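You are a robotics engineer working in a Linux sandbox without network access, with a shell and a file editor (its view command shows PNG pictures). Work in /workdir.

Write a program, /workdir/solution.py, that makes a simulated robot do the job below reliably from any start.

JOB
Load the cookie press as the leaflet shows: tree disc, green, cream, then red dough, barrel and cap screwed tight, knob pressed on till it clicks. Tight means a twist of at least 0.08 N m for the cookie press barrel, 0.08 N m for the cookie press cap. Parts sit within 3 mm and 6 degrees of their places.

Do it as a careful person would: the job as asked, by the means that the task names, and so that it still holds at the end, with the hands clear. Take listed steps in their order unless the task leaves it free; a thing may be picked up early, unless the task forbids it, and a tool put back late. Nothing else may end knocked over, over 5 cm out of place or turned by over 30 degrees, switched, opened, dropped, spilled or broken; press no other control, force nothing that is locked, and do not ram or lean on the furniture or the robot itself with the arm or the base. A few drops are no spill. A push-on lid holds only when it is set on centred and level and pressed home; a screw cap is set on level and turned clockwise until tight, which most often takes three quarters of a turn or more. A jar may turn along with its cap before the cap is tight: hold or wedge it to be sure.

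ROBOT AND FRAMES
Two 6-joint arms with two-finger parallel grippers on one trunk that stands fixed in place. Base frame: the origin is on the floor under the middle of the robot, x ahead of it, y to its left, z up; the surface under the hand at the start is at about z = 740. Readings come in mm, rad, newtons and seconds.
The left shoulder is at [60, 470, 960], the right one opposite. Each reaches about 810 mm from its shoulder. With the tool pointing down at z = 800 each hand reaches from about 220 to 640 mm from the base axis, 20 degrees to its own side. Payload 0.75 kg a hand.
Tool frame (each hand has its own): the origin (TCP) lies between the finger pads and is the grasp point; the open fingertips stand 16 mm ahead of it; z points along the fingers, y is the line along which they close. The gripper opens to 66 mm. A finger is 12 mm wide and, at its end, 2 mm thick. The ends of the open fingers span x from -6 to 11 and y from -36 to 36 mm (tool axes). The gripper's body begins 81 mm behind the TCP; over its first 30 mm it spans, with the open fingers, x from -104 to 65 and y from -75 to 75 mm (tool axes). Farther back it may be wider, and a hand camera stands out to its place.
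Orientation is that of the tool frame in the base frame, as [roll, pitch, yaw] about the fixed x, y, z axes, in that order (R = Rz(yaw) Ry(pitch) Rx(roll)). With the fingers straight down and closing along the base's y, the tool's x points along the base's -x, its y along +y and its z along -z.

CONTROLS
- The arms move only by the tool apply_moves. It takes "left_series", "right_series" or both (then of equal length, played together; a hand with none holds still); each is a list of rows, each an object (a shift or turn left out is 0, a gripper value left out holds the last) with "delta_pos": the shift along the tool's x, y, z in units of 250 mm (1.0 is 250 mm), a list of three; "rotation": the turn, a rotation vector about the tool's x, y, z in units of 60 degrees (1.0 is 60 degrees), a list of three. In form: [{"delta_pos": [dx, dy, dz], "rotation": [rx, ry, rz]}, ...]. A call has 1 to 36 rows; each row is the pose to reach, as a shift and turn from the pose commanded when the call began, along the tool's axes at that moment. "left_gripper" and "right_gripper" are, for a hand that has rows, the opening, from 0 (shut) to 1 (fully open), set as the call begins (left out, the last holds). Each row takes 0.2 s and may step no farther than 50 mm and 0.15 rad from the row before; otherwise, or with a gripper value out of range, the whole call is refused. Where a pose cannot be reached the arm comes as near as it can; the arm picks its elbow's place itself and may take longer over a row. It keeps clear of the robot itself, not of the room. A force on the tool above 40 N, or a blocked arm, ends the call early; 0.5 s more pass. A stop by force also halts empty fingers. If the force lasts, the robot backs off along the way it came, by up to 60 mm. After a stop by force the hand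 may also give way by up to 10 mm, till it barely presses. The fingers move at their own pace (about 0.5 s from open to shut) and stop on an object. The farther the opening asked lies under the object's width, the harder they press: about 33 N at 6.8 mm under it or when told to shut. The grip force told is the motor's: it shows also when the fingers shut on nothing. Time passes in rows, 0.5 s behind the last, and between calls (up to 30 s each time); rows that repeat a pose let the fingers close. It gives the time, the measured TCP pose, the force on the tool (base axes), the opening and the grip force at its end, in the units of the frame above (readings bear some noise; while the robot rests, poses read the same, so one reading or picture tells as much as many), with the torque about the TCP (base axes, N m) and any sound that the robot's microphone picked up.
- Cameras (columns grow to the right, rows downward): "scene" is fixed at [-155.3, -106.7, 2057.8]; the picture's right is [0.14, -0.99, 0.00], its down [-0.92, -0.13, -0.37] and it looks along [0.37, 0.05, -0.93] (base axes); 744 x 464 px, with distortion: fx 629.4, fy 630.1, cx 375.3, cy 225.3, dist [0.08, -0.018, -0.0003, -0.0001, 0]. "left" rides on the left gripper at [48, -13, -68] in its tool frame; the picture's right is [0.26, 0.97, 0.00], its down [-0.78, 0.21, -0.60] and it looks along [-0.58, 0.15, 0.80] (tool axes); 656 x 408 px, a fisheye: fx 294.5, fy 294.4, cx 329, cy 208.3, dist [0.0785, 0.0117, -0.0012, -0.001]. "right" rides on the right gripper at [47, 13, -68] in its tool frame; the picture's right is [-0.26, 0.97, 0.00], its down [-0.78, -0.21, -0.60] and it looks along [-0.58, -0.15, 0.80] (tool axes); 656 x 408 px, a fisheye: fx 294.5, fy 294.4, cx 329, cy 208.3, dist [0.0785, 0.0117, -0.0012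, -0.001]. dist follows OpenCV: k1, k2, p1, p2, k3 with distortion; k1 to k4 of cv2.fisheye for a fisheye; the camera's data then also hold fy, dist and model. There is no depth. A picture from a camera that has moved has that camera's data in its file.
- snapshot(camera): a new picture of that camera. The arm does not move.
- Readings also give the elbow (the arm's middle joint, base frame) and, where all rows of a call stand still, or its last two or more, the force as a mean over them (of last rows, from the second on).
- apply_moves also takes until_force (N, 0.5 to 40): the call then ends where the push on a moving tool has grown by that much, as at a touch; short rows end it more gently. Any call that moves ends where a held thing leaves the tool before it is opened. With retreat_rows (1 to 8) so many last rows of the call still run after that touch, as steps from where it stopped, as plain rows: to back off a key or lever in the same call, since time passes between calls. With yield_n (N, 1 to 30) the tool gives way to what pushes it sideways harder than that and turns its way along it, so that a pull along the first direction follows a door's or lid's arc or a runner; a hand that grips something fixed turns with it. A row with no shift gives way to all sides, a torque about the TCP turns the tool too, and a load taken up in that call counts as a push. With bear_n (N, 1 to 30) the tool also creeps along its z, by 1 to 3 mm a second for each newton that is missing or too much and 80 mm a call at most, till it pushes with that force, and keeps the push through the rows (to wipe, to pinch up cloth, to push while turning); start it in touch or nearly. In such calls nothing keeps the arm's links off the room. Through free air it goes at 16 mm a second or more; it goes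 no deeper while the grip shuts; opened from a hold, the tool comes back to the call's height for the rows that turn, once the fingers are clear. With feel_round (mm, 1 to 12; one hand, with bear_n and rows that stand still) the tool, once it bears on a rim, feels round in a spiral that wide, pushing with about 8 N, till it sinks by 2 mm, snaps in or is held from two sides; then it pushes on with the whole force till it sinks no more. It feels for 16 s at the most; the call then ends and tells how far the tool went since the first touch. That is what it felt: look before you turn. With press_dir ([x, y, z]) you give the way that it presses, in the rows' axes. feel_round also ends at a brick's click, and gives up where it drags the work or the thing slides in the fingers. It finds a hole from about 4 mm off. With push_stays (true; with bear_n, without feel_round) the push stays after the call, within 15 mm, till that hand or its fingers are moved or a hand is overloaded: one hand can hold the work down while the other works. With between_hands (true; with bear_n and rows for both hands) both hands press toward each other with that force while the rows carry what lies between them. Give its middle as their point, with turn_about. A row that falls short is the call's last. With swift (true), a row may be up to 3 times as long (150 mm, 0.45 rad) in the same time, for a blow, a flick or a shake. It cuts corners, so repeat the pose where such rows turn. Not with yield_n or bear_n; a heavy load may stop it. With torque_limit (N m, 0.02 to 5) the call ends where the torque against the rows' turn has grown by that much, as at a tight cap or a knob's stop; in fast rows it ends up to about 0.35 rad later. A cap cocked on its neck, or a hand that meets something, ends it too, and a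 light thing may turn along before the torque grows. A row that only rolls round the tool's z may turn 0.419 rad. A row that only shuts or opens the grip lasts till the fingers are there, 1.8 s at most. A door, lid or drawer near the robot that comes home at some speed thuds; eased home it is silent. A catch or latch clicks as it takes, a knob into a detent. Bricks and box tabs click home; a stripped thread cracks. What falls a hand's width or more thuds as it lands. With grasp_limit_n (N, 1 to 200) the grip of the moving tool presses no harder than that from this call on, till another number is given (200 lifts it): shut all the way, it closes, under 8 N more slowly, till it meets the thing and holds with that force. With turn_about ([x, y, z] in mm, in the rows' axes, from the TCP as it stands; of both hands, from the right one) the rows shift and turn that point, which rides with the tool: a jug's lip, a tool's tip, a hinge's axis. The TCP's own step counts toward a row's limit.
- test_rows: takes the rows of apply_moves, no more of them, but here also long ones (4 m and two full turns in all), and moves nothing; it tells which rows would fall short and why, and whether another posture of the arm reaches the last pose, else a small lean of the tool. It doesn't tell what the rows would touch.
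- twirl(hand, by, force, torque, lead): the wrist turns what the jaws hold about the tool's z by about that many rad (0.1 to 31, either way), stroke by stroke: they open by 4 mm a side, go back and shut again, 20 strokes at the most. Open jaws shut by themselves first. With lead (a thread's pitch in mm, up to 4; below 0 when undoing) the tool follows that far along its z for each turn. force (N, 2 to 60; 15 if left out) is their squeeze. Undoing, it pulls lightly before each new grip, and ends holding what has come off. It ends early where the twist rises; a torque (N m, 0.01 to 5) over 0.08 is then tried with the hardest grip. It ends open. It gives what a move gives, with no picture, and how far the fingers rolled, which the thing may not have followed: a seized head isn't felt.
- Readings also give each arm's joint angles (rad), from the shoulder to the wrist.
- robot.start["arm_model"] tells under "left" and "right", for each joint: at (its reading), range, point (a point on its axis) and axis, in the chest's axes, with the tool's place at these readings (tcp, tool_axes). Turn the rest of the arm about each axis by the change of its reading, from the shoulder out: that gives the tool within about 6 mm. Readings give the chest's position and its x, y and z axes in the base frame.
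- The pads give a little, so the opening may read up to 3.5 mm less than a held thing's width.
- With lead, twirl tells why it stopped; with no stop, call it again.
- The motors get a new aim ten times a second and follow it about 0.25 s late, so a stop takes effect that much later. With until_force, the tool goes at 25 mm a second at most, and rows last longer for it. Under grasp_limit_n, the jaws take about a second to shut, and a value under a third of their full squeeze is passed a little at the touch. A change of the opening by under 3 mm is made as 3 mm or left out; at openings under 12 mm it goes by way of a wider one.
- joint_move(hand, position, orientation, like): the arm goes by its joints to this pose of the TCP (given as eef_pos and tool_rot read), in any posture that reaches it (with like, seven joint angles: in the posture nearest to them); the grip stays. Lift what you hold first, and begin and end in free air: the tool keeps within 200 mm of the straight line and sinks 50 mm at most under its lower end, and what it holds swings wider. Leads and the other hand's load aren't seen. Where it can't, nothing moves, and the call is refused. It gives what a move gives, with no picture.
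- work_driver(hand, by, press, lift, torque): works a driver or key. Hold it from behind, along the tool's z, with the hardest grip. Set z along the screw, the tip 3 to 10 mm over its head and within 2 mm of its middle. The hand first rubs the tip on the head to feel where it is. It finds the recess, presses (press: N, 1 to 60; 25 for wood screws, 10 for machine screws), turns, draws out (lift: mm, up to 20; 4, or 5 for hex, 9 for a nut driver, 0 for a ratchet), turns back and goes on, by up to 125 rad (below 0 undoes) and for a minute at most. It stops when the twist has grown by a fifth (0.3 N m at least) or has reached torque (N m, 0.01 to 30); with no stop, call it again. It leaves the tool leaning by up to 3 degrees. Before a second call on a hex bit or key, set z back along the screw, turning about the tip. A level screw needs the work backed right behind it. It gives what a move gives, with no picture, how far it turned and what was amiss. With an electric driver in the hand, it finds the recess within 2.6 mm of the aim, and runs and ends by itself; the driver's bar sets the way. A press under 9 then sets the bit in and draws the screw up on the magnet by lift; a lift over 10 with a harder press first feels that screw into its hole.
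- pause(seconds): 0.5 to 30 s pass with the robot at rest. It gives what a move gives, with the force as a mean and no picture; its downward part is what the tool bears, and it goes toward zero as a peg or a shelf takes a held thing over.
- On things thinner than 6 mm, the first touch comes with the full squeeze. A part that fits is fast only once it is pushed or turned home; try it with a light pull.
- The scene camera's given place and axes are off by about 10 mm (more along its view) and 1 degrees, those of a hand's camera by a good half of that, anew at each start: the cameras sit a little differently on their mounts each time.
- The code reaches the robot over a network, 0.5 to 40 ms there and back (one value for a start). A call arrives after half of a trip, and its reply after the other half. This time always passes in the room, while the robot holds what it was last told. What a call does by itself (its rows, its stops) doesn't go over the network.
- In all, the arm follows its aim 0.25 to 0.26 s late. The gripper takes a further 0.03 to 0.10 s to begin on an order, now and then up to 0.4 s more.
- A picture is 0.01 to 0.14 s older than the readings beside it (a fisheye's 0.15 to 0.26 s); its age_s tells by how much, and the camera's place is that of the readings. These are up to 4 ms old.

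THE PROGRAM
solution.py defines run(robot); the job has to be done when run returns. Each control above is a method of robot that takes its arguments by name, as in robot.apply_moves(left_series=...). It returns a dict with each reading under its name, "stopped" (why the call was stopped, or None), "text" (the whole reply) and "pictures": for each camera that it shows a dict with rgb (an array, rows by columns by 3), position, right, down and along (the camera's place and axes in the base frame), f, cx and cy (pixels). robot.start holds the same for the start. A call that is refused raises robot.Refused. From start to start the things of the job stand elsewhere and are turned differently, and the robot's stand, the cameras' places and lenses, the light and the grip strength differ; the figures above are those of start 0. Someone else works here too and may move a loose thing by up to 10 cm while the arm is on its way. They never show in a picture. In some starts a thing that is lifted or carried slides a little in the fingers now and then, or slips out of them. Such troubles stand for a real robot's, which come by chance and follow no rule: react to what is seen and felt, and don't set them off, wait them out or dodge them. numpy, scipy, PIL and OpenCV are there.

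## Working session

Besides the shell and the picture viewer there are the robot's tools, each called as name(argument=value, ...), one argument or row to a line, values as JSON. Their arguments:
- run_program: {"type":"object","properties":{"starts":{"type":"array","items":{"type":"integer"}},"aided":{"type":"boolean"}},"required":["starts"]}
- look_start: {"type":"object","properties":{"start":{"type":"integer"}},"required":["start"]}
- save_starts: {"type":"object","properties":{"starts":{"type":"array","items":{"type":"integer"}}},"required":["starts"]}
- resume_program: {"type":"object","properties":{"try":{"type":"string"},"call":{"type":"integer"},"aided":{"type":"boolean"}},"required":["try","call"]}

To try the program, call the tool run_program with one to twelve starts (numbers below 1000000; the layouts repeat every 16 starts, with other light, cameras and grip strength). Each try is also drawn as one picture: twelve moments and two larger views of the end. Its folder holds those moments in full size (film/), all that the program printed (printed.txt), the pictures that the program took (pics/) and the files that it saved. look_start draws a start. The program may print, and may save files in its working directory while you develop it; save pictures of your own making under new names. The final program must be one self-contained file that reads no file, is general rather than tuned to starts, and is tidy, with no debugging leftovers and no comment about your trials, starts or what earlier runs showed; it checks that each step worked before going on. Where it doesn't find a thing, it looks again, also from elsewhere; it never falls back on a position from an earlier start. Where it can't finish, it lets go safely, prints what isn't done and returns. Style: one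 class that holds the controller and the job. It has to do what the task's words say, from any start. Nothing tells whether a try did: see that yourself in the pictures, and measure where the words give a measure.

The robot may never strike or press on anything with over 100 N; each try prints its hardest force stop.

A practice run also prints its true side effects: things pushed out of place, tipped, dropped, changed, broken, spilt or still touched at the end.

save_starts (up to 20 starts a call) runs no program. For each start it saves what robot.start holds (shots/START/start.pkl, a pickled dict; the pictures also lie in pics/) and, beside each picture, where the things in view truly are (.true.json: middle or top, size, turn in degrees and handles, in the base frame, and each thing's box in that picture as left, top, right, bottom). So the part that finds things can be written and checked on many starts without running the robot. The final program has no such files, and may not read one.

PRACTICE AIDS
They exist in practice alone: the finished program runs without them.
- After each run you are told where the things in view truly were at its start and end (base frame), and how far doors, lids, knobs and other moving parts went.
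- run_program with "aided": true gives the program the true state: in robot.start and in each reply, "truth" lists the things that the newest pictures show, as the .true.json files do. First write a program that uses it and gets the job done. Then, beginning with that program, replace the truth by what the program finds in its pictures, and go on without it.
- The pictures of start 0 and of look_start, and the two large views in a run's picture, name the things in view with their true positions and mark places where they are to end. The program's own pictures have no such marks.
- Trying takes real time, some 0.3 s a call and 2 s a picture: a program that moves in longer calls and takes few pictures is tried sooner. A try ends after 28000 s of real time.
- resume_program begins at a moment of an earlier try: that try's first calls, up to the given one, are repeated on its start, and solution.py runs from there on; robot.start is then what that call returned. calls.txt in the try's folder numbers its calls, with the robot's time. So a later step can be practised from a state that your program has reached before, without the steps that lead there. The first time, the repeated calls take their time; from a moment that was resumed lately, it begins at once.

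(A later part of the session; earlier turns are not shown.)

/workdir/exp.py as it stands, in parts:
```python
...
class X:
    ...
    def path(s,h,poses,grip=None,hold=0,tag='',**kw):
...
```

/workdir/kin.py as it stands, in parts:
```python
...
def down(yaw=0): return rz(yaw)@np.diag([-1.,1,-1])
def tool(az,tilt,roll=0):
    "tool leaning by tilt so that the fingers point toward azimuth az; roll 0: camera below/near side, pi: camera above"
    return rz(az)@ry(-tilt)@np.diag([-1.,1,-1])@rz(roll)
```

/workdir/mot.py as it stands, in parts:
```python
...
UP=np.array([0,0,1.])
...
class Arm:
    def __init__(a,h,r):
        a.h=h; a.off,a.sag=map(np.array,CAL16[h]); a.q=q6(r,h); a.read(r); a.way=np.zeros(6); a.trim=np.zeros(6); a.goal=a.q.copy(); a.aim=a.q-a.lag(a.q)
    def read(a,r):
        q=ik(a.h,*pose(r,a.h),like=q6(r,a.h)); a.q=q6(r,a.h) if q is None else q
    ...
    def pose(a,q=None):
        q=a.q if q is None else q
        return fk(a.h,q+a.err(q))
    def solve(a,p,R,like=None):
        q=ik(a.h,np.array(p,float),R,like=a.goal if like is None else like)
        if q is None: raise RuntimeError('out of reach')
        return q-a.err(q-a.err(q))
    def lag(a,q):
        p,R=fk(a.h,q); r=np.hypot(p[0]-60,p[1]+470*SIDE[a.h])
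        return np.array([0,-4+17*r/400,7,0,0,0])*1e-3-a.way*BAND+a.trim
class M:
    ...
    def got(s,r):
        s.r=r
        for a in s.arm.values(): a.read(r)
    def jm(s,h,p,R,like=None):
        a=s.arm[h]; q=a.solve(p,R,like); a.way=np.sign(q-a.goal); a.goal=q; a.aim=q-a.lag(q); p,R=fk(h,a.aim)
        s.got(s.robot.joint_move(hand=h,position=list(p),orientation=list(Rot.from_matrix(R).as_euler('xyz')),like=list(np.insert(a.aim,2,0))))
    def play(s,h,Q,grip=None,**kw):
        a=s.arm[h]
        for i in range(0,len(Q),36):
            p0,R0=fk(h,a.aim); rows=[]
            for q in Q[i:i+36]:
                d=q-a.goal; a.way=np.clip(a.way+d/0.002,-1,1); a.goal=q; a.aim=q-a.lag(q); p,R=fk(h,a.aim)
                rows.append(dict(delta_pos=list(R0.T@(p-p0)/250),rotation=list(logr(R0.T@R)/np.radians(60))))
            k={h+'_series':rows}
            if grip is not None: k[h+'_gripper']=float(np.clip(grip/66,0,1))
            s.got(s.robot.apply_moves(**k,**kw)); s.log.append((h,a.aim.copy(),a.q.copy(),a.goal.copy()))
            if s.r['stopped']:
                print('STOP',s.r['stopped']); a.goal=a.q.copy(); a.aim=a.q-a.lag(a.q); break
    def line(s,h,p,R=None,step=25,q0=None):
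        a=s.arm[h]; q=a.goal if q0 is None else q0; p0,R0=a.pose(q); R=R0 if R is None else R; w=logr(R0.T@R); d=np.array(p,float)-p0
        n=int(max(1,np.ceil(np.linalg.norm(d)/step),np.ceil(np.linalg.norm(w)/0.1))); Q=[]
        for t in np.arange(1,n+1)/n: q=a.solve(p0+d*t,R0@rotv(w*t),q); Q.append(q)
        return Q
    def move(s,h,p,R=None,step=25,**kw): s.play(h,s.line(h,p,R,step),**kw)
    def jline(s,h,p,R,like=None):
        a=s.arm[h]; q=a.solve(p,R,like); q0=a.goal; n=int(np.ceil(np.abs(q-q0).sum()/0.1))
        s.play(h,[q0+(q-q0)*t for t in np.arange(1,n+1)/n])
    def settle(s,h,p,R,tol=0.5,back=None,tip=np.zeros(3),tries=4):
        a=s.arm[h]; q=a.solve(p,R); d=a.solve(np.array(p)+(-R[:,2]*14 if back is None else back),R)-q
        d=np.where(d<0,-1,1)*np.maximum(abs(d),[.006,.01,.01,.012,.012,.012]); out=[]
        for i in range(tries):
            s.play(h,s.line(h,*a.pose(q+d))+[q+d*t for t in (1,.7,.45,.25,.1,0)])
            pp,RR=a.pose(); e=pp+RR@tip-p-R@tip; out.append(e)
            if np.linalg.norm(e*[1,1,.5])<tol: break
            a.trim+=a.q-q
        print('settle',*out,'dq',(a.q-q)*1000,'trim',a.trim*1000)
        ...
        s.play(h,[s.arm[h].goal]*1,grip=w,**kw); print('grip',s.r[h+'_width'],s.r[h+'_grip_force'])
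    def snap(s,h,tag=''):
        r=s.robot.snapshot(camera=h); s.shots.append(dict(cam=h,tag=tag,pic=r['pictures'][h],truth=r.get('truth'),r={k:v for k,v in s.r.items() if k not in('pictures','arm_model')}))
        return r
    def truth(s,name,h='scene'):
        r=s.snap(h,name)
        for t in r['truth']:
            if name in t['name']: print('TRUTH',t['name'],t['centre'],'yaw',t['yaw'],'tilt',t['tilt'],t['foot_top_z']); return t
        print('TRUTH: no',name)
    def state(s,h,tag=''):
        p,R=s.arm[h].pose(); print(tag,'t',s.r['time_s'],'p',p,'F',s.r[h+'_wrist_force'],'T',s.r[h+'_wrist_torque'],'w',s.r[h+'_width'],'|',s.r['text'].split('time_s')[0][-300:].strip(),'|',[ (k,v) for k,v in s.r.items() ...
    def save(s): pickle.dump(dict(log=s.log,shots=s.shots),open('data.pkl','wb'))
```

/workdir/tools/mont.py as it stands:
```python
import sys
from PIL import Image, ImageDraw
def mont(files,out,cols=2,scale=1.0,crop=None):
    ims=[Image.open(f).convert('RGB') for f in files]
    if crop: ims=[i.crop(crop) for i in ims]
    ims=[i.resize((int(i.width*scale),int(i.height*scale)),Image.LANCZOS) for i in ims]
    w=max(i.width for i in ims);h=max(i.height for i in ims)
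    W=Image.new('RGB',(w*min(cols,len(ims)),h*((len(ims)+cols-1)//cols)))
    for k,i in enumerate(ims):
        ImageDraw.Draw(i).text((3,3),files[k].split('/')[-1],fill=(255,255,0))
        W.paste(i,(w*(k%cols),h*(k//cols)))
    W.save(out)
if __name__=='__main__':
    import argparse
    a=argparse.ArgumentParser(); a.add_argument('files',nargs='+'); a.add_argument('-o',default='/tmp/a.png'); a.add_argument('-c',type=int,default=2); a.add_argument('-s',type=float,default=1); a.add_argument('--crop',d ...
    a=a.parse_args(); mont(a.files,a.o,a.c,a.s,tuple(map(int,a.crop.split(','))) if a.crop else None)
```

run_program(
  starts=[16],
  aided=true,
)

```text
start 16: the program ran to its end; ended at 26 s after 24 calls; force stops 0; side effects: none; picture: runs/008_start16/film.png
truly, at the start (base frame, mm): cookie press foot middle [456.0, 66.0, 764.0], turned 44.0 degrees; tree disc middle [284.0, 237.0, 761.0], turned -50.0 degrees; chilled green dough middle [286.0, -287.0, 764.0], turned 69.0 degrees; chilled cream dough middle [223.0, -379.0, 764.0], turned 76.0 degrees; chilled red dough middle [367.0, -135.0, 764.0], turned -33.0 degrees; cookie press plunger middle [502.0, -222.0, 800.0], turned -163.0 degrees; cookie press barrel middle [499.0, 208.0, 772.0], turned 123.0 degrees; cookie press cap middle [447.0, -356.0, 763.0], turned 107.0 degrees; cookie press knob middle [405.0, 321.0, 764.0], turned -21.0 degrees; flower disc middle [285.0, 152.0, 761.0], turned -50.0 degrees; blue work board middle [356.0, -7.0, 750.0], turned -90.0 degrees; star disc middle [283.0, 322.0, 761.0], turned -50.0 degrees; cookie press leaflet middle [685.0, 18.0, 873.0], turned -89.0 degrees
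truly, at the end (base frame, mm): cookie press foot middle [452.0, 64.0, 764.0], turned 44.0 degrees; tree disc middle [456.0, 66.0, 772.0], turned -52.0 degrees; chilled green dough middle [286.0, -287.0, 764.0], turned 69.0 degrees; chilled cream dough middle [223.0, -379.0, 764.0], turned 76.0 degrees; chilled red dough middle [367.0, -135.0, 764.0], turned -33.0 degrees; cookie press plunger middle [502.0, -222.0, 800.0], turned -163.0 degrees; cookie press barrel middle [499.0, 208.0, 772.0], turned 123.0 degrees; cookie press cap middle [447.0, -356.0, 763.0], turned 107.0 degrees; cookie press knob middle [405.0, 321.0, 764.0], turned -21.0 degrees; blue work board middle [356.0, -7.0, 750.0], turned -90.0 degrees; flower disc middle [285.0, 152.0, 761.0], turned -50.0 degrees; cookie press leaflet middle [685.0, 18.0, 873.0], turned -89.0 degrees
settle [-0.1  0.8 -1.1] [-0.2 -0.2 -0.1] dq [-1.1  0.   0.6  5.1 -1.3 -5.1] trim [-0.9  3.7 -0.3 -1.4  0.8  2. ]
settle [ 0.3 -0.1 -0.4] dq [-0.5  1.6 -0.8  0.7 -1.  -7.7] trim [-0.9  3.7 -0.3 -1.4  0.8  2. ]
grip 42.9 10.2
 t 11.3 p [285.3 234.4 770.5] F [1.9, -3.9, 5.6] T [0.11, 0.25, -0.03] w 42.9 |  | []
time_s: 11.3
left_eef_pos: [285.4, 238.0, 766.3]
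left_tool_rot: [3.138, -0.042, 2.279]
left_wrist_force: [1.9, -3.9, 5.6]
left_mean force: [1.75, -3.05, 3.8]
left_wrist_torque: [0.11, 0.25, -0.03]
left_width: 42.9
left_grip_force: 10.2
left_joint angles: [0.805, 0.38, 0.0, 2.178, -0.009, 0.625, -0.052]
left_elbow: [176.0, 349.9, 1216.1]
right_eef_pos: [255.4, -470.3, 1041.4]
right_tool_rot: [3.07, 0.015, -3.119]
right_wrist_force: [5.1, 0.3, 1.6]
right_mean force: [4.83, -0.27, 1.56]
right_wrist_torque: [-0.04, -0.08, -0.06]
right_width: 66.0
right_grip_force: 0.1
right_joint angles: [-0.077, -0.552, 0.0, 2.143, 0.073, 1.543, -0.103]
right_elbow: [-46.0, -462.0, 1246.9]
left joints allow a turn about the tool's z of: [2.967, -2.967]
chest position: [-0.1, -0.2, 959.8]
chest axes: [[1.0, 0.0, 0.0001], [0.0, 1.0, 0.0001], [-0.0001, -0.0001, 1.0]]
TRUTH tree disc [284.0, 235.0, 814.0] yaw -50.0 tilt 1 [812.0, 815.0]
 t 12.8 p [287.1 234.1 821.4] F [-0.1, 0.2, -7.2] T [-0.22, -0.12, -0.01] w 42.9 |  | []
TRUTH tree disc [456.0, 66.0, 817.0] yaw -50.0 tilt 1 [815.0, 819.0]
settle [-0.7 -0.6  2.5] [ 0.1 -0.5  0.5] [-0.6 -0.1 -0.2] [-0.5  0.4 -0.1] dq [ 1.7 -2.8  5.8 -4.5 -3.1  7.9] trim [ 2.5 -7.  11.4 -2.3 -3.7  4.2]
TRUTH tree disc [456.0, 67.0, 790.0] yaw -49.0 tilt 1 [788.0, 792.0]
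 t 24.1 p [459.1  63.3 795.1] F [-2.2, 2.3, 7.2] T [0.32, 0.21, 0.07] w 42.9 |  | []
TRUTH tree disc [457.0, 66.0, 790.0] yaw -50.0 tilt 1 [788.0, 792.0]
grip 55.9 0.0
 t 25.1 p [461.   65.7 791.7] F [2.0, -0.6, 3.5] T [0.22, 0.16, 0.01] w 55.9 |  | []
TRUTH tree disc [456.0, 66.0, 772.0] yaw -52.0 tilt 42 [753.0, 791.0]
TRUTH cookie press foot [452.0, 64.0, 764.0] yaw 44.0 tilt 0 [750.0, 778.0]
```

```bash
cd /workdir; ls runs/008_start16/pics/*.png; cat runs/008_start16/calls.txt | cut -c1-150; python3 tools/mont.py $(ls runs/008_start16/pics/*left.png | tail -9) -s 1 -c 3
```

```text
runs/008_start16/pics/000_left.png
runs/008_start16/pics/000_right.png
runs/008_start16/pics/000_scene.png
runs/008_start16/pics/006_left.png
runs/008_start16/pics/008_left.png
runs/008_start16/pics/011_left.png
runs/008_start16/pics/013_left.png
runs/008_start16/pics/015_left.png
runs/008_start16/pics/022_left.png
runs/008_start16/pics/024_left.png
runs/008_start16/pics/027_left.png
runs/008_start16/pics/028_left.png
1 1.9 s joint_move
2 3.4 s joint_move
3 5.5 s apply_moves
4 7.4 s apply_moves
5 7.4 s snapshot
6 9.3 s apply_moves
7 9.3 s snapshot
8 11.3 s apply_moves
9 11.3 s snapshot
10 12.8 s apply_moves
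11 12.8 s snapshot
12 15.3 s apply_moves
13 15.3 s snapshot
14 17.3 s apply_moves
15 19.2 s apply_moves
16 21.1 s apply_moves
17 23.0 s apply_moves
18 23.0 s snapshot
19 24.1 s apply_moves
20 24.1 s snapshot
21 25.1 s apply_moves
22 26.0 s apply_moves
23 26.0 s snapshot
24 26.0 s snapshot
```

View /tmp/a.png

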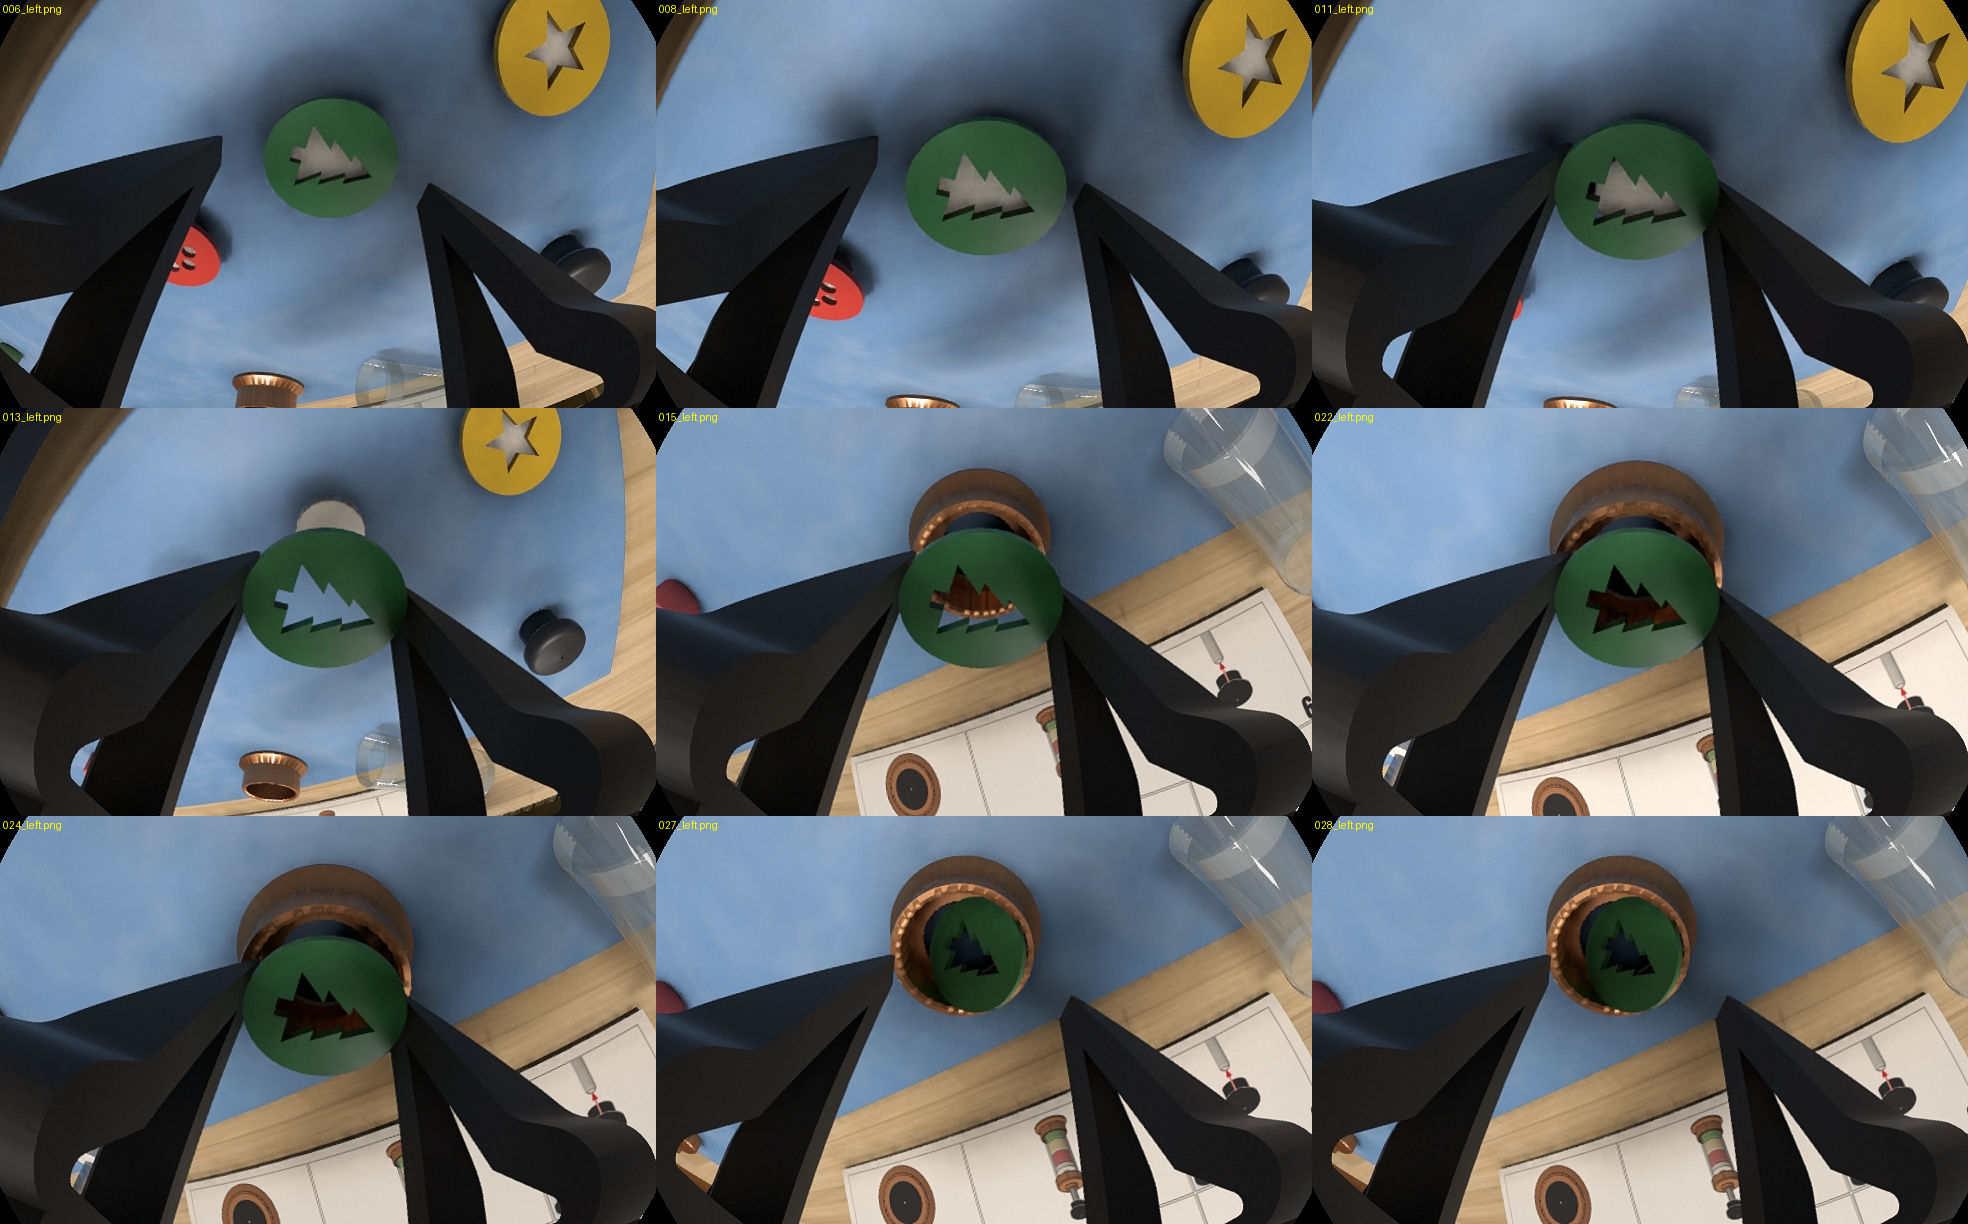

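```bash
cd /workdir; cat > solution.py <<'E'
import sys; sys.path.insert(0,'/workdir')
from mot import *
def run(robot):
    m=M(robot); h='right'; a=m.arm[h]; rng=np.random.default_rng(0); out=[]
    m.jm('left',[260,480,1040],down(0))
    R=tool(0.8,0,0); p=np.array([380,-120,900.]); m.jm(h,p,R)
    prof={'slow':(1,[1,.7,.45,.25,.1,0]),'fast1':(1,[1,1,0]),'fast2':(2.5,[1,1,0]),'fast2r':(2.5,[1,1,.5,0]),'big':(5,[1,1,.5,0]),'lin':(2.5,[1,.8,.6,.4,.2,0]),'dith':(1.5,[1,1,-.8,-.8,.6,.6,-.45,-.45,.3,.3,-.15,-.15,0])}
    for name,(amp,ts) in prof.items():
        E=[];E2=[];E3=[]
        for k in range(10):
            q=a.solve(p+rng.uniform(-2,2,3),R); d=a.solve(p+UP*14,R)-a.solve(p,R); d=np.where(d<-0.002,-1,1)*np.maximum(abs(d),[.006,.01,.01,.012,.012,.012])*amp
            m.play(h,[q+d*.5]+[q+d*t for t in ts]); E.append(np.r_[a.q-q,a.pose()[0]-a.pose(q)[0]]); q1=a.q.copy()
            m.play(h,[q]*3); E2.append(np.r_[a.q-q,a.pose()[0]-a.pose(q)[0]])
            m.play(h,[q],grip=40+20*(k%2)); E3.append(np.r_[a.q-q,a.pose()[0]-a.pose(q)[0]])
        sc=np.r_[[1000]*6,1,1,1]; E=np.array(E)*sc; E2=np.array(E2)*sc; E3=np.array(E3)*sc
        print(name,'mean',E.mean(0),'sd',E.std(0)); print('     creep rms',np.sqrt(((E2-E)**2).mean(0)),'grip rms',np.sqrt(((E3-E2)**2).mean(0)))
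        out.append((name,E,E2,E3))
    pickle.dump(out,open('o.pkl','wb'))
E
```

```text
(no output)
```

run_program(
  starts=[16],
  aided=true,
)

```text
start 16: the program crashed; ended at 76 s after 63 calls; force stops 0; side effects: none; picture: runs/009_start16/film.png
truly, at the start (base frame, mm): cookie press foot middle [456.0, 66.0, 764.0], turned 44.0 degrees; tree disc middle [284.0, 237.0, 761.0], turned -50.0 degrees; chilled green dough middle [286.0, -287.0, 764.0], turned 69.0 degrees; chilled cream dough middle [223.0, -379.0, 764.0], turned 76.0 degrees; chilled red dough middle [367.0, -135.0, 764.0], turned -33.0 degrees; cookie press plunger middle [502.0, -222.0, 800.0], turned -163.0 degrees; cookie press barrel middle [499.0, 208.0, 772.0], turned 123.0 degrees; cookie press cap middle [447.0, -356.0, 763.0], turned 107.0 degrees; cookie press knob middle [405.0, 321.0, 764.0], turned -21.0 degrees; flower disc middle [285.0, 152.0, 761.0], turned -50.0 degrees; blue work board middle [356.0, -7.0, 750.0], turned -90.0 degrees; star disc middle [283.0, 322.0, 761.0], turned -50.0 degrees; cookie press leaflet middle [685.0, 18.0, 873.0], turned -89.0 degrees
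truly, at the end (base frame, mm): cookie press foot middle [456.0, 66.0, 764.0], turned 44.0 degrees; tree disc middle [284.0, 237.0, 761.0], turned -50.0 degrees; chilled green dough middle [286.0, -287.0, 764.0], turned 69.0 degrees; chilled cream dough middle [223.0, -379.0, 764.0], turned 76.0 degrees; chilled red dough middle [367.0, -135.0, 764.0], turned -33.0 degrees; cookie press plunger middle [502.0, -222.0, 800.0], turned -163.0 degrees; cookie press barrel middle [499.0, 208.0, 772.0], turned 123.0 degrees; cookie press cap middle [447.0, -356.0, 763.0], turned 107.0 degrees; cookie press knob middle [405.0, 321.0, 764.0], turned -21.0 degrees; blue work board middle [356.0, -7.0, 750.0], turned -90.0 degrees; flower disc middle [285.0, 152.0, 761.0], turned -50.0 degrees; star disc middle [283.0, 322.0, 761.0], turned -50.0 degrees; cookie press leaflet middle [685.0, 18.0, 873.0], turned -89.0 degrees
slow mean [-0.3  0.2 -1.   0.4  2.  -2.8 -0.  -0.1  0.2] sd [1.  0.9 1.9 2.  2.2 1.6 0.4 0.4 0.3]
     creep rms [0.4 0.7 1.1 0.7 1.2 0.6 0.1 0.3 0.4] grip rms [0.8 1.4 1.2 5.  1.1 1.1 0.6 0.7 0.7]
fast1 mean [ 0.6 -0.7  0.2 -1.4 -1.1  1.   0.1  0.1  0.3] sd [1.7 1.8 3.3 2.  3.6 3.  0.4 0.6 0.5]
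     creep rms [0.8 1.3 1.6 1.5 1.5 1.3 0.3 0.4 0.8] grip rms [0.8 0.6 1.1 0.7 1.  4.1 0.3 0.4 0.3]
Traceback (most recent call last):
  File "solution.py", line 12, in run
    m.play(h,[q+d*.5]+[q+d*t for t in ts]); E.append(np.r_[a.q-q,a.pose()[0]-a.pose(q)[0]]); q1=a.q.copy()
    ~~~~~~^^^^^^^^^^^^^^^^^^^^^^^^^^^^^^^^
  File "/workdir/mot.py", line 46, in play
    s.got(s.robot.apply_moves(**k,**kw)); s.log.append((h,a.aim.copy(),a.q.copy(),a.goal.copy()))
          ~~~~~~~~~~~~~~~~~~~^^^^^^^^^^
Refused: row 4 steps farther than a row can; nothing moved
```

```bash
cd /workdir; python3 - <<'E'
s=open('solution.py').read()
import re
s=re.sub(r"prof=\{.*\}\n","prof={'slow':(1,[1,.7,.45,.25,.1,0]),'lin':(2,[1,.8,.6,.4,.2,0]),'slower':(1,[1,.8,.6,.5,.4,.3,.2,.1,0]),'relax':(1,[1,.7,.45,.25,.1,0,0,0,'r']),'dith':(1,[1,1,0,-.8,-.8,0,.6,.6,-.45,-.45,.3,.3,-.15,-.15,0])}\n",s)
s=s.replace("m.play(h,[q+d*.5]+[q+d*t for t in ts]);","""m.play(h,[q+d*.5]+[q+d*t for t in ts if t!='r'])
            if 'r' in ts: a.way=a.way*0; m.play(h,[q])
            if 1:""").replace("if 1: E.append","E.append")
open('solution.py','w').write(s)
E
cat solution.py | sed -n 8,20p
```

```text
    for name,(amp,ts) in prof.items():
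        E=[];E2=[];E3=[]
        for k in range(10):
            q=a.solve(p+rng.uniform(-2,2,3),R); d=a.solve(p+UP*14,R)-a.solve(p,R); d=np.where(d<-0.002,-1,1)*np.maximum(abs(d),[.006,.01,.01,.012,.012,.012])*amp
            m.play(h,[q+d*.5]+[q+d*t for t in ts if t!='r'])
            if 'r' in ts: a.way=a.way*0; m.play(h,[q])
            E.append(np.r_[a.q-q,a.pose()[0]-a.pose(q)[0]]); q1=a.q.copy()
            m.play(h,[q]*3); E2.append(np.r_[a.q-q,a.pose()[0]-a.pose(q)[0]])
            m.play(h,[q],grip=40+20*(k%2)); E3.append(np.r_[a.q-q,a.pose()[0]-a.pose(q)[0]])
        sc=np.r_[[1000]*6,1,1,1]; E=np.array(E)*sc; E2=np.array(E2)*sc; E3=np.array(E3)*sc
        print(name,'mean',E.mean(0),'sd',E.std(0)); print('     creep rms',np.sqrt(((E2-E)**2).mean(0)),'grip rms',np.sqrt(((E3-E2)**2).mean(0)))
        out.append((name,E,E2,E3))
    pickle.dump(out,open('o.pkl','wb'))
```

run_program(
  starts=[16],
  aided=true,
)

```text
start 16: the program ran to its end; ended at 236 s after 162 calls; force stops 0; side effects: none; picture: runs/010_start16/film.png
truly, at the start (base frame, mm): cookie press foot middle [456.0, 66.0, 764.0], turned 44.0 degrees; tree disc middle [284.0, 237.0, 761.0], turned -50.0 degrees; chilled green dough middle [286.0, -287.0, 764.0], turned 69.0 degrees; chilled cream dough middle [223.0, -379.0, 764.0], turned 76.0 degrees; chilled red dough middle [367.0, -135.0, 764.0], turned -33.0 degrees; cookie press plunger middle [502.0, -222.0, 800.0], turned -163.0 degrees; cookie press barrel middle [499.0, 208.0, 772.0], turned 123.0 degrees; cookie press cap middle [447.0, -356.0, 763.0], turned 107.0 degrees; cookie press knob middle [405.0, 321.0, 764.0], turned -21.0 degrees; flower disc middle [285.0, 152.0, 761.0], turned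 -50.0 degrees; blue work board middle [356.0, -7.0, 750.0], turned -90.0 degrees; star disc middle [283.0, 322.0, 761.0], turned -50.0 degrees; cookie press leaflet middle [685.0, 18.0, 873.0], turned -89.0 degrees
truly, at the end (base frame, mm): cookie press foot middle [456.0, 66.0, 764.0], turned 44.0 degrees; tree disc middle [284.0, 237.0, 761.0], turned -50.0 degrees; chilled green dough middle [286.0, -287.0, 764.0], turned 69.0 degrees; chilled cream dough middle [223.0, -379.0, 764.0], turned 76.0 degrees; chilled red dough middle [367.0, -135.0, 764.0], turned -33.0 degrees; cookie press plunger middle [502.0, -222.0, 800.0], turned -163.0 degrees; cookie press barrel middle [499.0, 208.0, 772.0], turned 123.0 degrees; cookie press cap middle [447.0, -356.0, 763.0], turned 107.0 degrees; cookie press knob middle [405.0, 321.0, 764.0], turned -21.0 degrees; blue work board middle [356.0, -7.0, 750.0], turned -90.0 degrees; flower disc middle [285.0, 152.0, 761.0], turned -50.0 degrees; star disc middle [283.0, 322.0, 761.0], turned -50.0 degrees; cookie press leaflet middle [685.0, 18.0, 873.0], turned -89.0 degrees
slow mean [-0.8 -0.1  0.6  0.2 -0.3 -1.9  0.2 -0.3 -0.1] sd [1.1 1.1 2.2 2.1 2.6 1.8 0.5 0.4 0.4]
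     creep rms [0.3 0.6 1.7 0.7 1.5 0.5 0.1 0.2 0.4] grip rms [0.7 1.1 1.6 5.1 1.4 1.1 0.6 0.8 0.7]
lin mean [ 0.1 -0.5  0.5 -0.3  1.3 -1.3 -0.3 -0.3  0.1] sd [1.5 1.9 3.6 2.7 3.3 2.9 0.3 0.3 0.3]
     creep rms [0.3 0.8 1.9 1.6 1.8 0.7 0.2 0.3 0.5] grip rms [1.  2.3 2.4 2.5 3.  1.5 0.5 0.6 1.3]
slower mean [-0.4  1.3 -2.   0.7  3.5 -1.1 -0.1 -0.2 -0.1] sd [0.9 2.  2.2 2.3 2.4 1.8 0.3 0.4 0.6]
     creep rms [0.3 0.5 1.3 0.8 1.3 1.1 0.1 0.3 0.4] grip rms [0.8 1.3 6.  3.6 7.1 1.8 0.6 0.8 1.8]
relax mean [-0.3  0.2 -0.5 -0.4  1.8  0.3  0.  -0.3  0. ] sd [0.8 1.1 1.8 2.2 1.6 2.1 0.5 0.3 0.4]
     creep rms [0.2 0.3 0.6 0.7 0.9 0.7 0.1 0.1 0.1] grip rms [0.1 0.4 0.7 0.  0.9 0.3 0.1 0.  0.1]
dith mean [ 1.5  2.7  1.6 -3.8  1.7 -0.2 -0.7 -0.7 -1.7] sd [0.7 1.8 2.5 1.8 2.  1.7 0.4 0.4 0.7]
     creep rms [0.1 0.2 1.1 0.  0.9 0.1 0.1 0.1 0.3] grip rms [0.1 0.6 1.3 0.  1.9 0.2 0.2 0.2 0.4]
```

```bash
cd /workdir; python3 - <<'E'
s=open('mot.py').read()
a=s.index("    def settle("); b=s.index("    def snap(")
s=s[:a]+'''    def ramp(s,h,p,R,back=None,relax=True,slow=0,**kw):
        a=s.arm[h]; q=a.solve(p,R); d=a.solve(np.array(p)+(UP*14 if back is None else back),R)-q
        d=np.where(d<-0.002,-1,1)*np.maximum(abs(d),[.006,.01,.01,.012,.012,.012])
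        ts=[1,.7,.45,.25,.1,0] if not slow else list(np.linspace(1,0,slow))
        s.play(h,s.line(h,*a.pose(q+d))+[q+d*t for t in ts]+([q,q,None] if relax else []),**kw)
        return a.pose()[0]-p,q
    def settle(s,h,p,R,tol=0.7,back=None,tries=3):
        a=s.arm[h]; out=[]
        for i in range(tries):
            e,q=s.ramp(h,p,R,back); out.append(e); a.trim+=(a.q-q)*0.6
            if np.linalg.norm(e*[1,1,.5])<tol: break
        print('settle',*out,'trim',a.trim*1000)
    def grip(s,h,w,**kw):
        s.play(h,[None],grip=w,**kw); print('grip',s.r[h+'_width'],s.r[h+'_grip_force'])
'''+s[b:]
s=s.replace("d=q-a.goal; a.way=np.clip(a.way+d/0.002,-1,1); a.goal=q;","""if q is None: q=a.goal; a.way=np.zeros(6)
                d=q-a.goal; a.way=np.clip(a.way+d/0.002,-1,1); a.goal=q;""")
open('mot.py','w').write(s)
E
cat > solution.py <<'E'
import sys; sys.path.insert(0,'/workdir')
from mot import *
A=np.array
def run(robot):
    m=M(robot); h='left'
    try:
        m.jm('right',[260,-480,1040],down(0))
        R=tool(-0.8,0,0); S=A([300,-40,750.]); g=A([2,0,0.])
        f=A([456,66,750.])-R@g
        m.jm(h,f+UP*100,R); m.ramp(h,f+UP*31,R); m.grip(h,0,grasp_limit_n=15); m.move(h,f+UP*55,step=10); m.truth('foot',h); m.state(h)
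        f=S-R@g; m.move(h,f+UP*55); m.truth('foot',h); m.state(h); m.ramp(h,f+UP*30,R); m.state(h); m.grip(h,66); m.move(h,f+UP*80); t=m.truth('foot',h)
        S=A(t['centre'][:2]+[750.])
        d=np.array([284,237,761.5]); g=np.array([3.5,0,12.])
        m.move(h,d-R@g+UP*60)
        m.settle(h,d-R@g+UP*20,R)
        m.settle(h,d-R@g,R)
        m.grip(h,0,grasp_limit_n=10); m.state(h)
        m.move(h,d-R@g+UP*50,step=12); m.truth('tree',h); m.state(h)
        f=S+UP*29.5-R@g
        m.move(h,f+UP*30)
        m.settle(h,f+UP*10,R); t=m.truth('tree',h); m.state(h)
        e=A(t['centre'])-(m.arm[h].pose()[0]+R@g); print('e',e); f-=e*0.8
        m.ramp(h,f-UP*0,R); m.state(h); m.truth('tree',h); m.truth('foot',h)
        m.grip(h,52); m.state(h)
        m.move(h,f+UP*40); m.truth('tree',h); m.truth('foot',h)
        # barrel
        az=np.radians(33); b=A([np.cos(az),np.sin(az),0]); c=A([499,208,772.7]); R=tool(az,np.pi/4,0); G=c-b*30-R@[2,0,2]
        m.move(h,f+UP*130,grip=66); m.jline(h,G+UP*100,R); m.move(h,G-R[:,2]*50); m.snap(h); m.ramp(h,G,R,back=-R[:,2]*14); m.snap(h); m.grip(h,0,grasp_limit_n=200)
        m.move(h,G+UP*150,step=15); m.truth('barrel',h); m.state(h)
        R2=tool(-0.95,np.pi/4,np.pi); B=A([400,-10,750.]); G2=B+UP*92.5-R2@[2,0,2]
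        m.jline(h,A([440,120,930.]),R2); m.truth('barrel',h); m.move(h,G2+UP*60); m.move(h,G2+UP*20); m.truth('barrel',h); m.state(h)
        m.ramp(h,G2-UP*2,R2); m.state(h); m.truth('barrel',h); m.grip(h,66); m.truth('barrel',h); m.move(h,G2-R2[:,2]*70,step=12); m.truth('barrel',h)
        m.jm(h,[260,480,1040],down(0)); m.truth('barrel')
    finally: m.save()
E
```

```text
(no output)
```

run_program(
  starts=[16],
  aided=true,
)

```text
start 16: the program ran to its end; ended at 89 s after 55 calls; force stops 0; side effects: none; picture: runs/011_start16/film.png
truly, at the start (base frame, mm): cookie press foot middle [456.0, 66.0, 764.0], turned 44.0 degrees; tree disc middle [284.0, 237.0, 761.0], turned -50.0 degrees; chilled green dough middle [286.0, -287.0, 764.0], turned 69.0 degrees; chilled cream dough middle [223.0, -379.0, 764.0], turned 76.0 degrees; chilled red dough middle [367.0, -135.0, 764.0], turned -33.0 degrees; cookie press plunger middle [502.0, -222.0, 800.0], turned -163.0 degrees; cookie press barrel middle [499.0, 208.0, 772.0], turned 123.0 degrees; cookie press cap middle [447.0, -356.0, 763.0], turned 107.0 degrees; cookie press knob middle [405.0, 321.0, 764.0], turned -21.0 degrees; flower disc middle [285.0, 152.0, 761.0], turned -50.0 degrees; blue work board middle [356.0, -7.0, 750.0], turned -90.0 degrees; star disc middle [283.0, 322.0, 761.0], turned -50.0 degrees; cookie press leaflet middle [685.0, 18.0, 873.0], turned -89.0 degrees
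truly, at the end (base frame, mm): cookie press foot middle [350.0, -69.0, 766.0], turned -90.0 degrees; tree disc middle [342.0, -73.0, 751.0], turned -9.0 degrees; chilled green dough middle [286.0, -287.0, 764.0], turned 69.0 degrees; chilled cream dough middle [223.0, -379.0, 764.0], turned 76.0 degrees; chilled red dough middle [367.0, -135.0, 764.0], turned -33.0 degrees; cookie press plunger middle [502.0, -222.0, 800.0], turned -163.0 degrees; cookie press barrel middle [414.0, -22.0, 813.0], turned -167.0 degrees; cookie press cap middle [447.0, -356.0, 763.0], turned 107.0 degrees; cookie press knob middle [406.0, 321.0, 764.0], turned -21.0 degrees; star disc middle [284.0, 322.0, 761.0], turned -50.0 degrees; flower disc middle [285.0, 152.0, 761.0], turned -50.0 degrees
ess foot [456.0, 68.0, 783.0] yaw 44.0 tilt 1 [769.0, 798.0]
 t 8.8 p [456.3  66.1 798. ] F [1.0, -0.9, -7.9] T [-0.1, -0.29, 0.02] w 54.5 |  | []
TRUTH cookie press foot [300.0, -43.0, 790.0] yaw 43.0 tilt 0 [776.0, 804.0]
 t 10.9 p [299.9 -42.1 805.7] F [-8.2, 15.8, 0.6] T [-0.21, -0.19, -0.04] w 54.5 |  | []
 t 13.4 p [300.5 -40.8 780. ] F [-5.9, 12.9, -0.5] T [-0.3, 0.0, 0.0] w 54.5 |  | []
grip 66.0 0.1
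TRUTH cookie press foot [300.0, -41.0, 764.0] yaw 43.0 tilt 0 [750.0, 778.0]
settle [-0.3  0.1 -1.7] [-1.   0.9 -1.1] [0.  0.6 0.1] trim [-0.5  4.2  1.3  0.6 -0.2 -0.5]
settle [ 0.4 -0.4  0.1] trim [ 0.5  4.5  0.6 -2.7 -0.5  2. ]
grip 48.2 0.0
 t 29.7 p [286.7 233.9 773.7] F [0.0, -0.1, -2.9] T [-0.21, -0.17, 0.09] w 48.2 |  | []
TRUTH tree disc [283.0, 235.0, 814.0] yaw -50.0 tilt 0 [812.0, 816.0]
 t 31.4 p [286.8 233.9 825.4] F [0.7, -0.5, -7.0] T [-0.13, -0.13, 0.0] w 44.5 |  | []
settle [ 0.  -0.7  4.3] [0.3 0.4 0.4] trim [-0.3  0.1 -0.6 -0.8  3.5  0.1]
TRUTH tree disc [300.0, -41.0, 792.0] yaw -50.0 tilt 1 [790.0, 794.0]
 t 39.9 p [302.7 -43.1 801.9] F [0.7, -0.9, -0.1] T [0.19, 0.16, 0.06] w 44.5 |  | []
e [-0.3 -0.4  2.1]
 t 42.4 p [299.4 -46.3 796. ] F [-7.7, 14.9, 3.3] T [-0.04, -0.04, -0.07] w 44.5 |  | []
TRUTH tree disc [297.0, -44.0, 786.0] yaw -51.0 tilt 1 [784.0, 788.0]
TRUTH cookie press foot [300.0, -41.0, 764.0] yaw 43.0 tilt 0 [750.0, 778.0]
grip 51.6 0.0
 t 43.7 p [301.4 -45.4 794.7] F [-5.5, 11.2, 2.0] T [0.0, 0.01, -0.02] w 51.6 |  | []
TRUTH tree disc [296.0, -40.0, 805.0] yaw -52.0 tilt 49 [785.0, 826.0]
TRUTH cookie press foot [300.0, -38.0, 797.0] yaw 42.0 tilt 6 [779.0, 815.0]
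grip 47.3 26.9
TRUTH cookie press barrel [517.0, 217.0, 906.0] yaw 120.0 tilt 91 [873.0, 939.0]
 t 68.5 p [472.6 191.2 919.2] F [1.1, -0.6, -7.6] T [-0.2, -0.11, -0.24] w 47.3 |  | []
TRUTH cookie press barrel [452.0, 112.0, 876.0] yaw 180.0 tilt 177 [812.0, 940.0]
TRUTH cookie press barrel [411.0, -17.0, 814.0] yaw 176.0 tilt 174 [749.0, 880.0]
 t 80.2 p [397.6  -6.9 864.9] F [2.2, 2.4, 3.7] T [0.46, -0.11, -0.38] w 47.3 |  | []
 t 82.8 p [404.3 -13.7 863.3] F [1.7, 2.1, 9.4] T [0.23, -0.32, -0.47] w 46.9 |  | []
TRUTH cookie press barrel [415.0, -21.0, 814.0] yaw 174.0 tilt 175 [749.0, 879.0]
grip 65.9 0.0
TRUTH cookie press barrel [430.0, -28.0, 816.0] yaw -167.0 tilt 164 [747.0, 885.0]
TRUTH cookie press barrel [414.0, -22.0, 813.0] yaw -167.0 tilt 180 [750.0, 875.0]
TRUTH cookie press barrel [414.0, -22.0, 813.0] yaw -167.0 tilt 180 [750.0, 875.0]
```

```bash
cd /workdir; python3 tools/mont.py $(ls runs/011_start16/pics/*left.png | sed -n '5,20p') -s 0.75 -c 4
```

```text
(no output)
```

View /tmp/a.png

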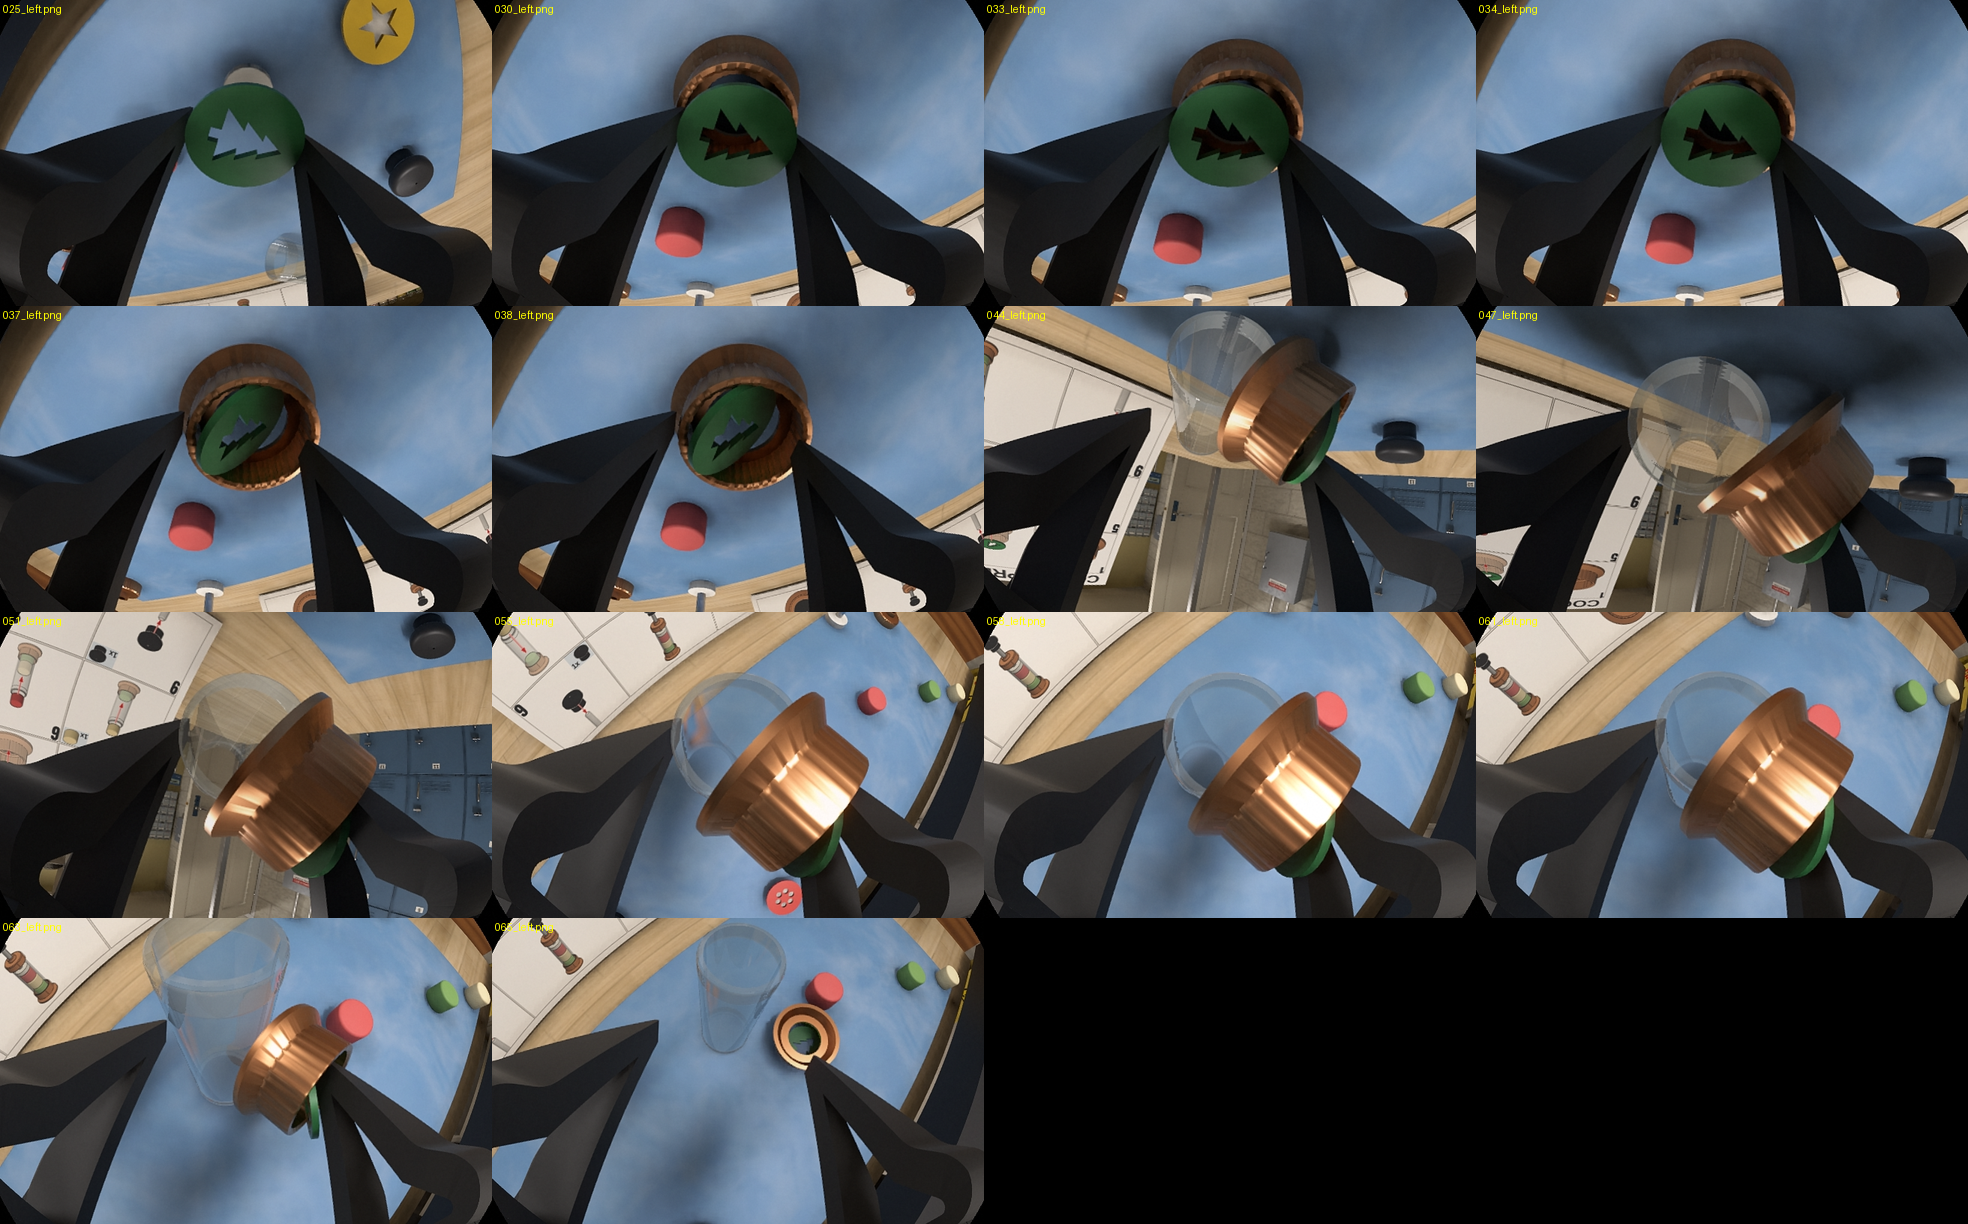

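```bash
cd /workdir; python3 - <<'E'
s=open('mot.py').read()
s=s.replace("s.play(h,[None],grip=w,**kw); print('grip',s.r[h+'_width'],s.r[h+'_grip_force'])",
"""if s.arm[h].way.any(): s.play(h,[None])
        s.got(s.robot.apply_moves(**{h+'_series':[dict(delta_pos=[0,0,0],rotation=[0,0,0])],h+'_gripper':min(1,w/66)},**kw)); print('grip',s.r[h+'_width'],s.r[h+'_grip_force'])""")
s=s.replace("a.aim=a.q-a.lag(a.q)\n    def read","a.aim=a.q-a.lag(a.q)\n    def read")
open('mot.py','w').write(s)
s=open('solution.py').read()
s=s.replace("m.ramp(h,f-UP*0,R); m.state(h)","m.settle(h,f+UP*7,R); m.state(h)").replace("m.grip(h,52)","m.grip(h,66)")
s=s.replace("m.move(h,G2+UP*60); m.move(h,G2+UP*20); m.truth('barrel',h); m.state(h)","m.move(h,G2+UP*60); t=m.truth('barrel',h); G2=B+UP*62.5+m.arm[h].pose()[0]-A(t['centre']); m.move(h,G2+UP*20); m.truth('barrel',h); m.state(h)")
open('solution.py','w').write(s)
E
```

```text
(no output)
```

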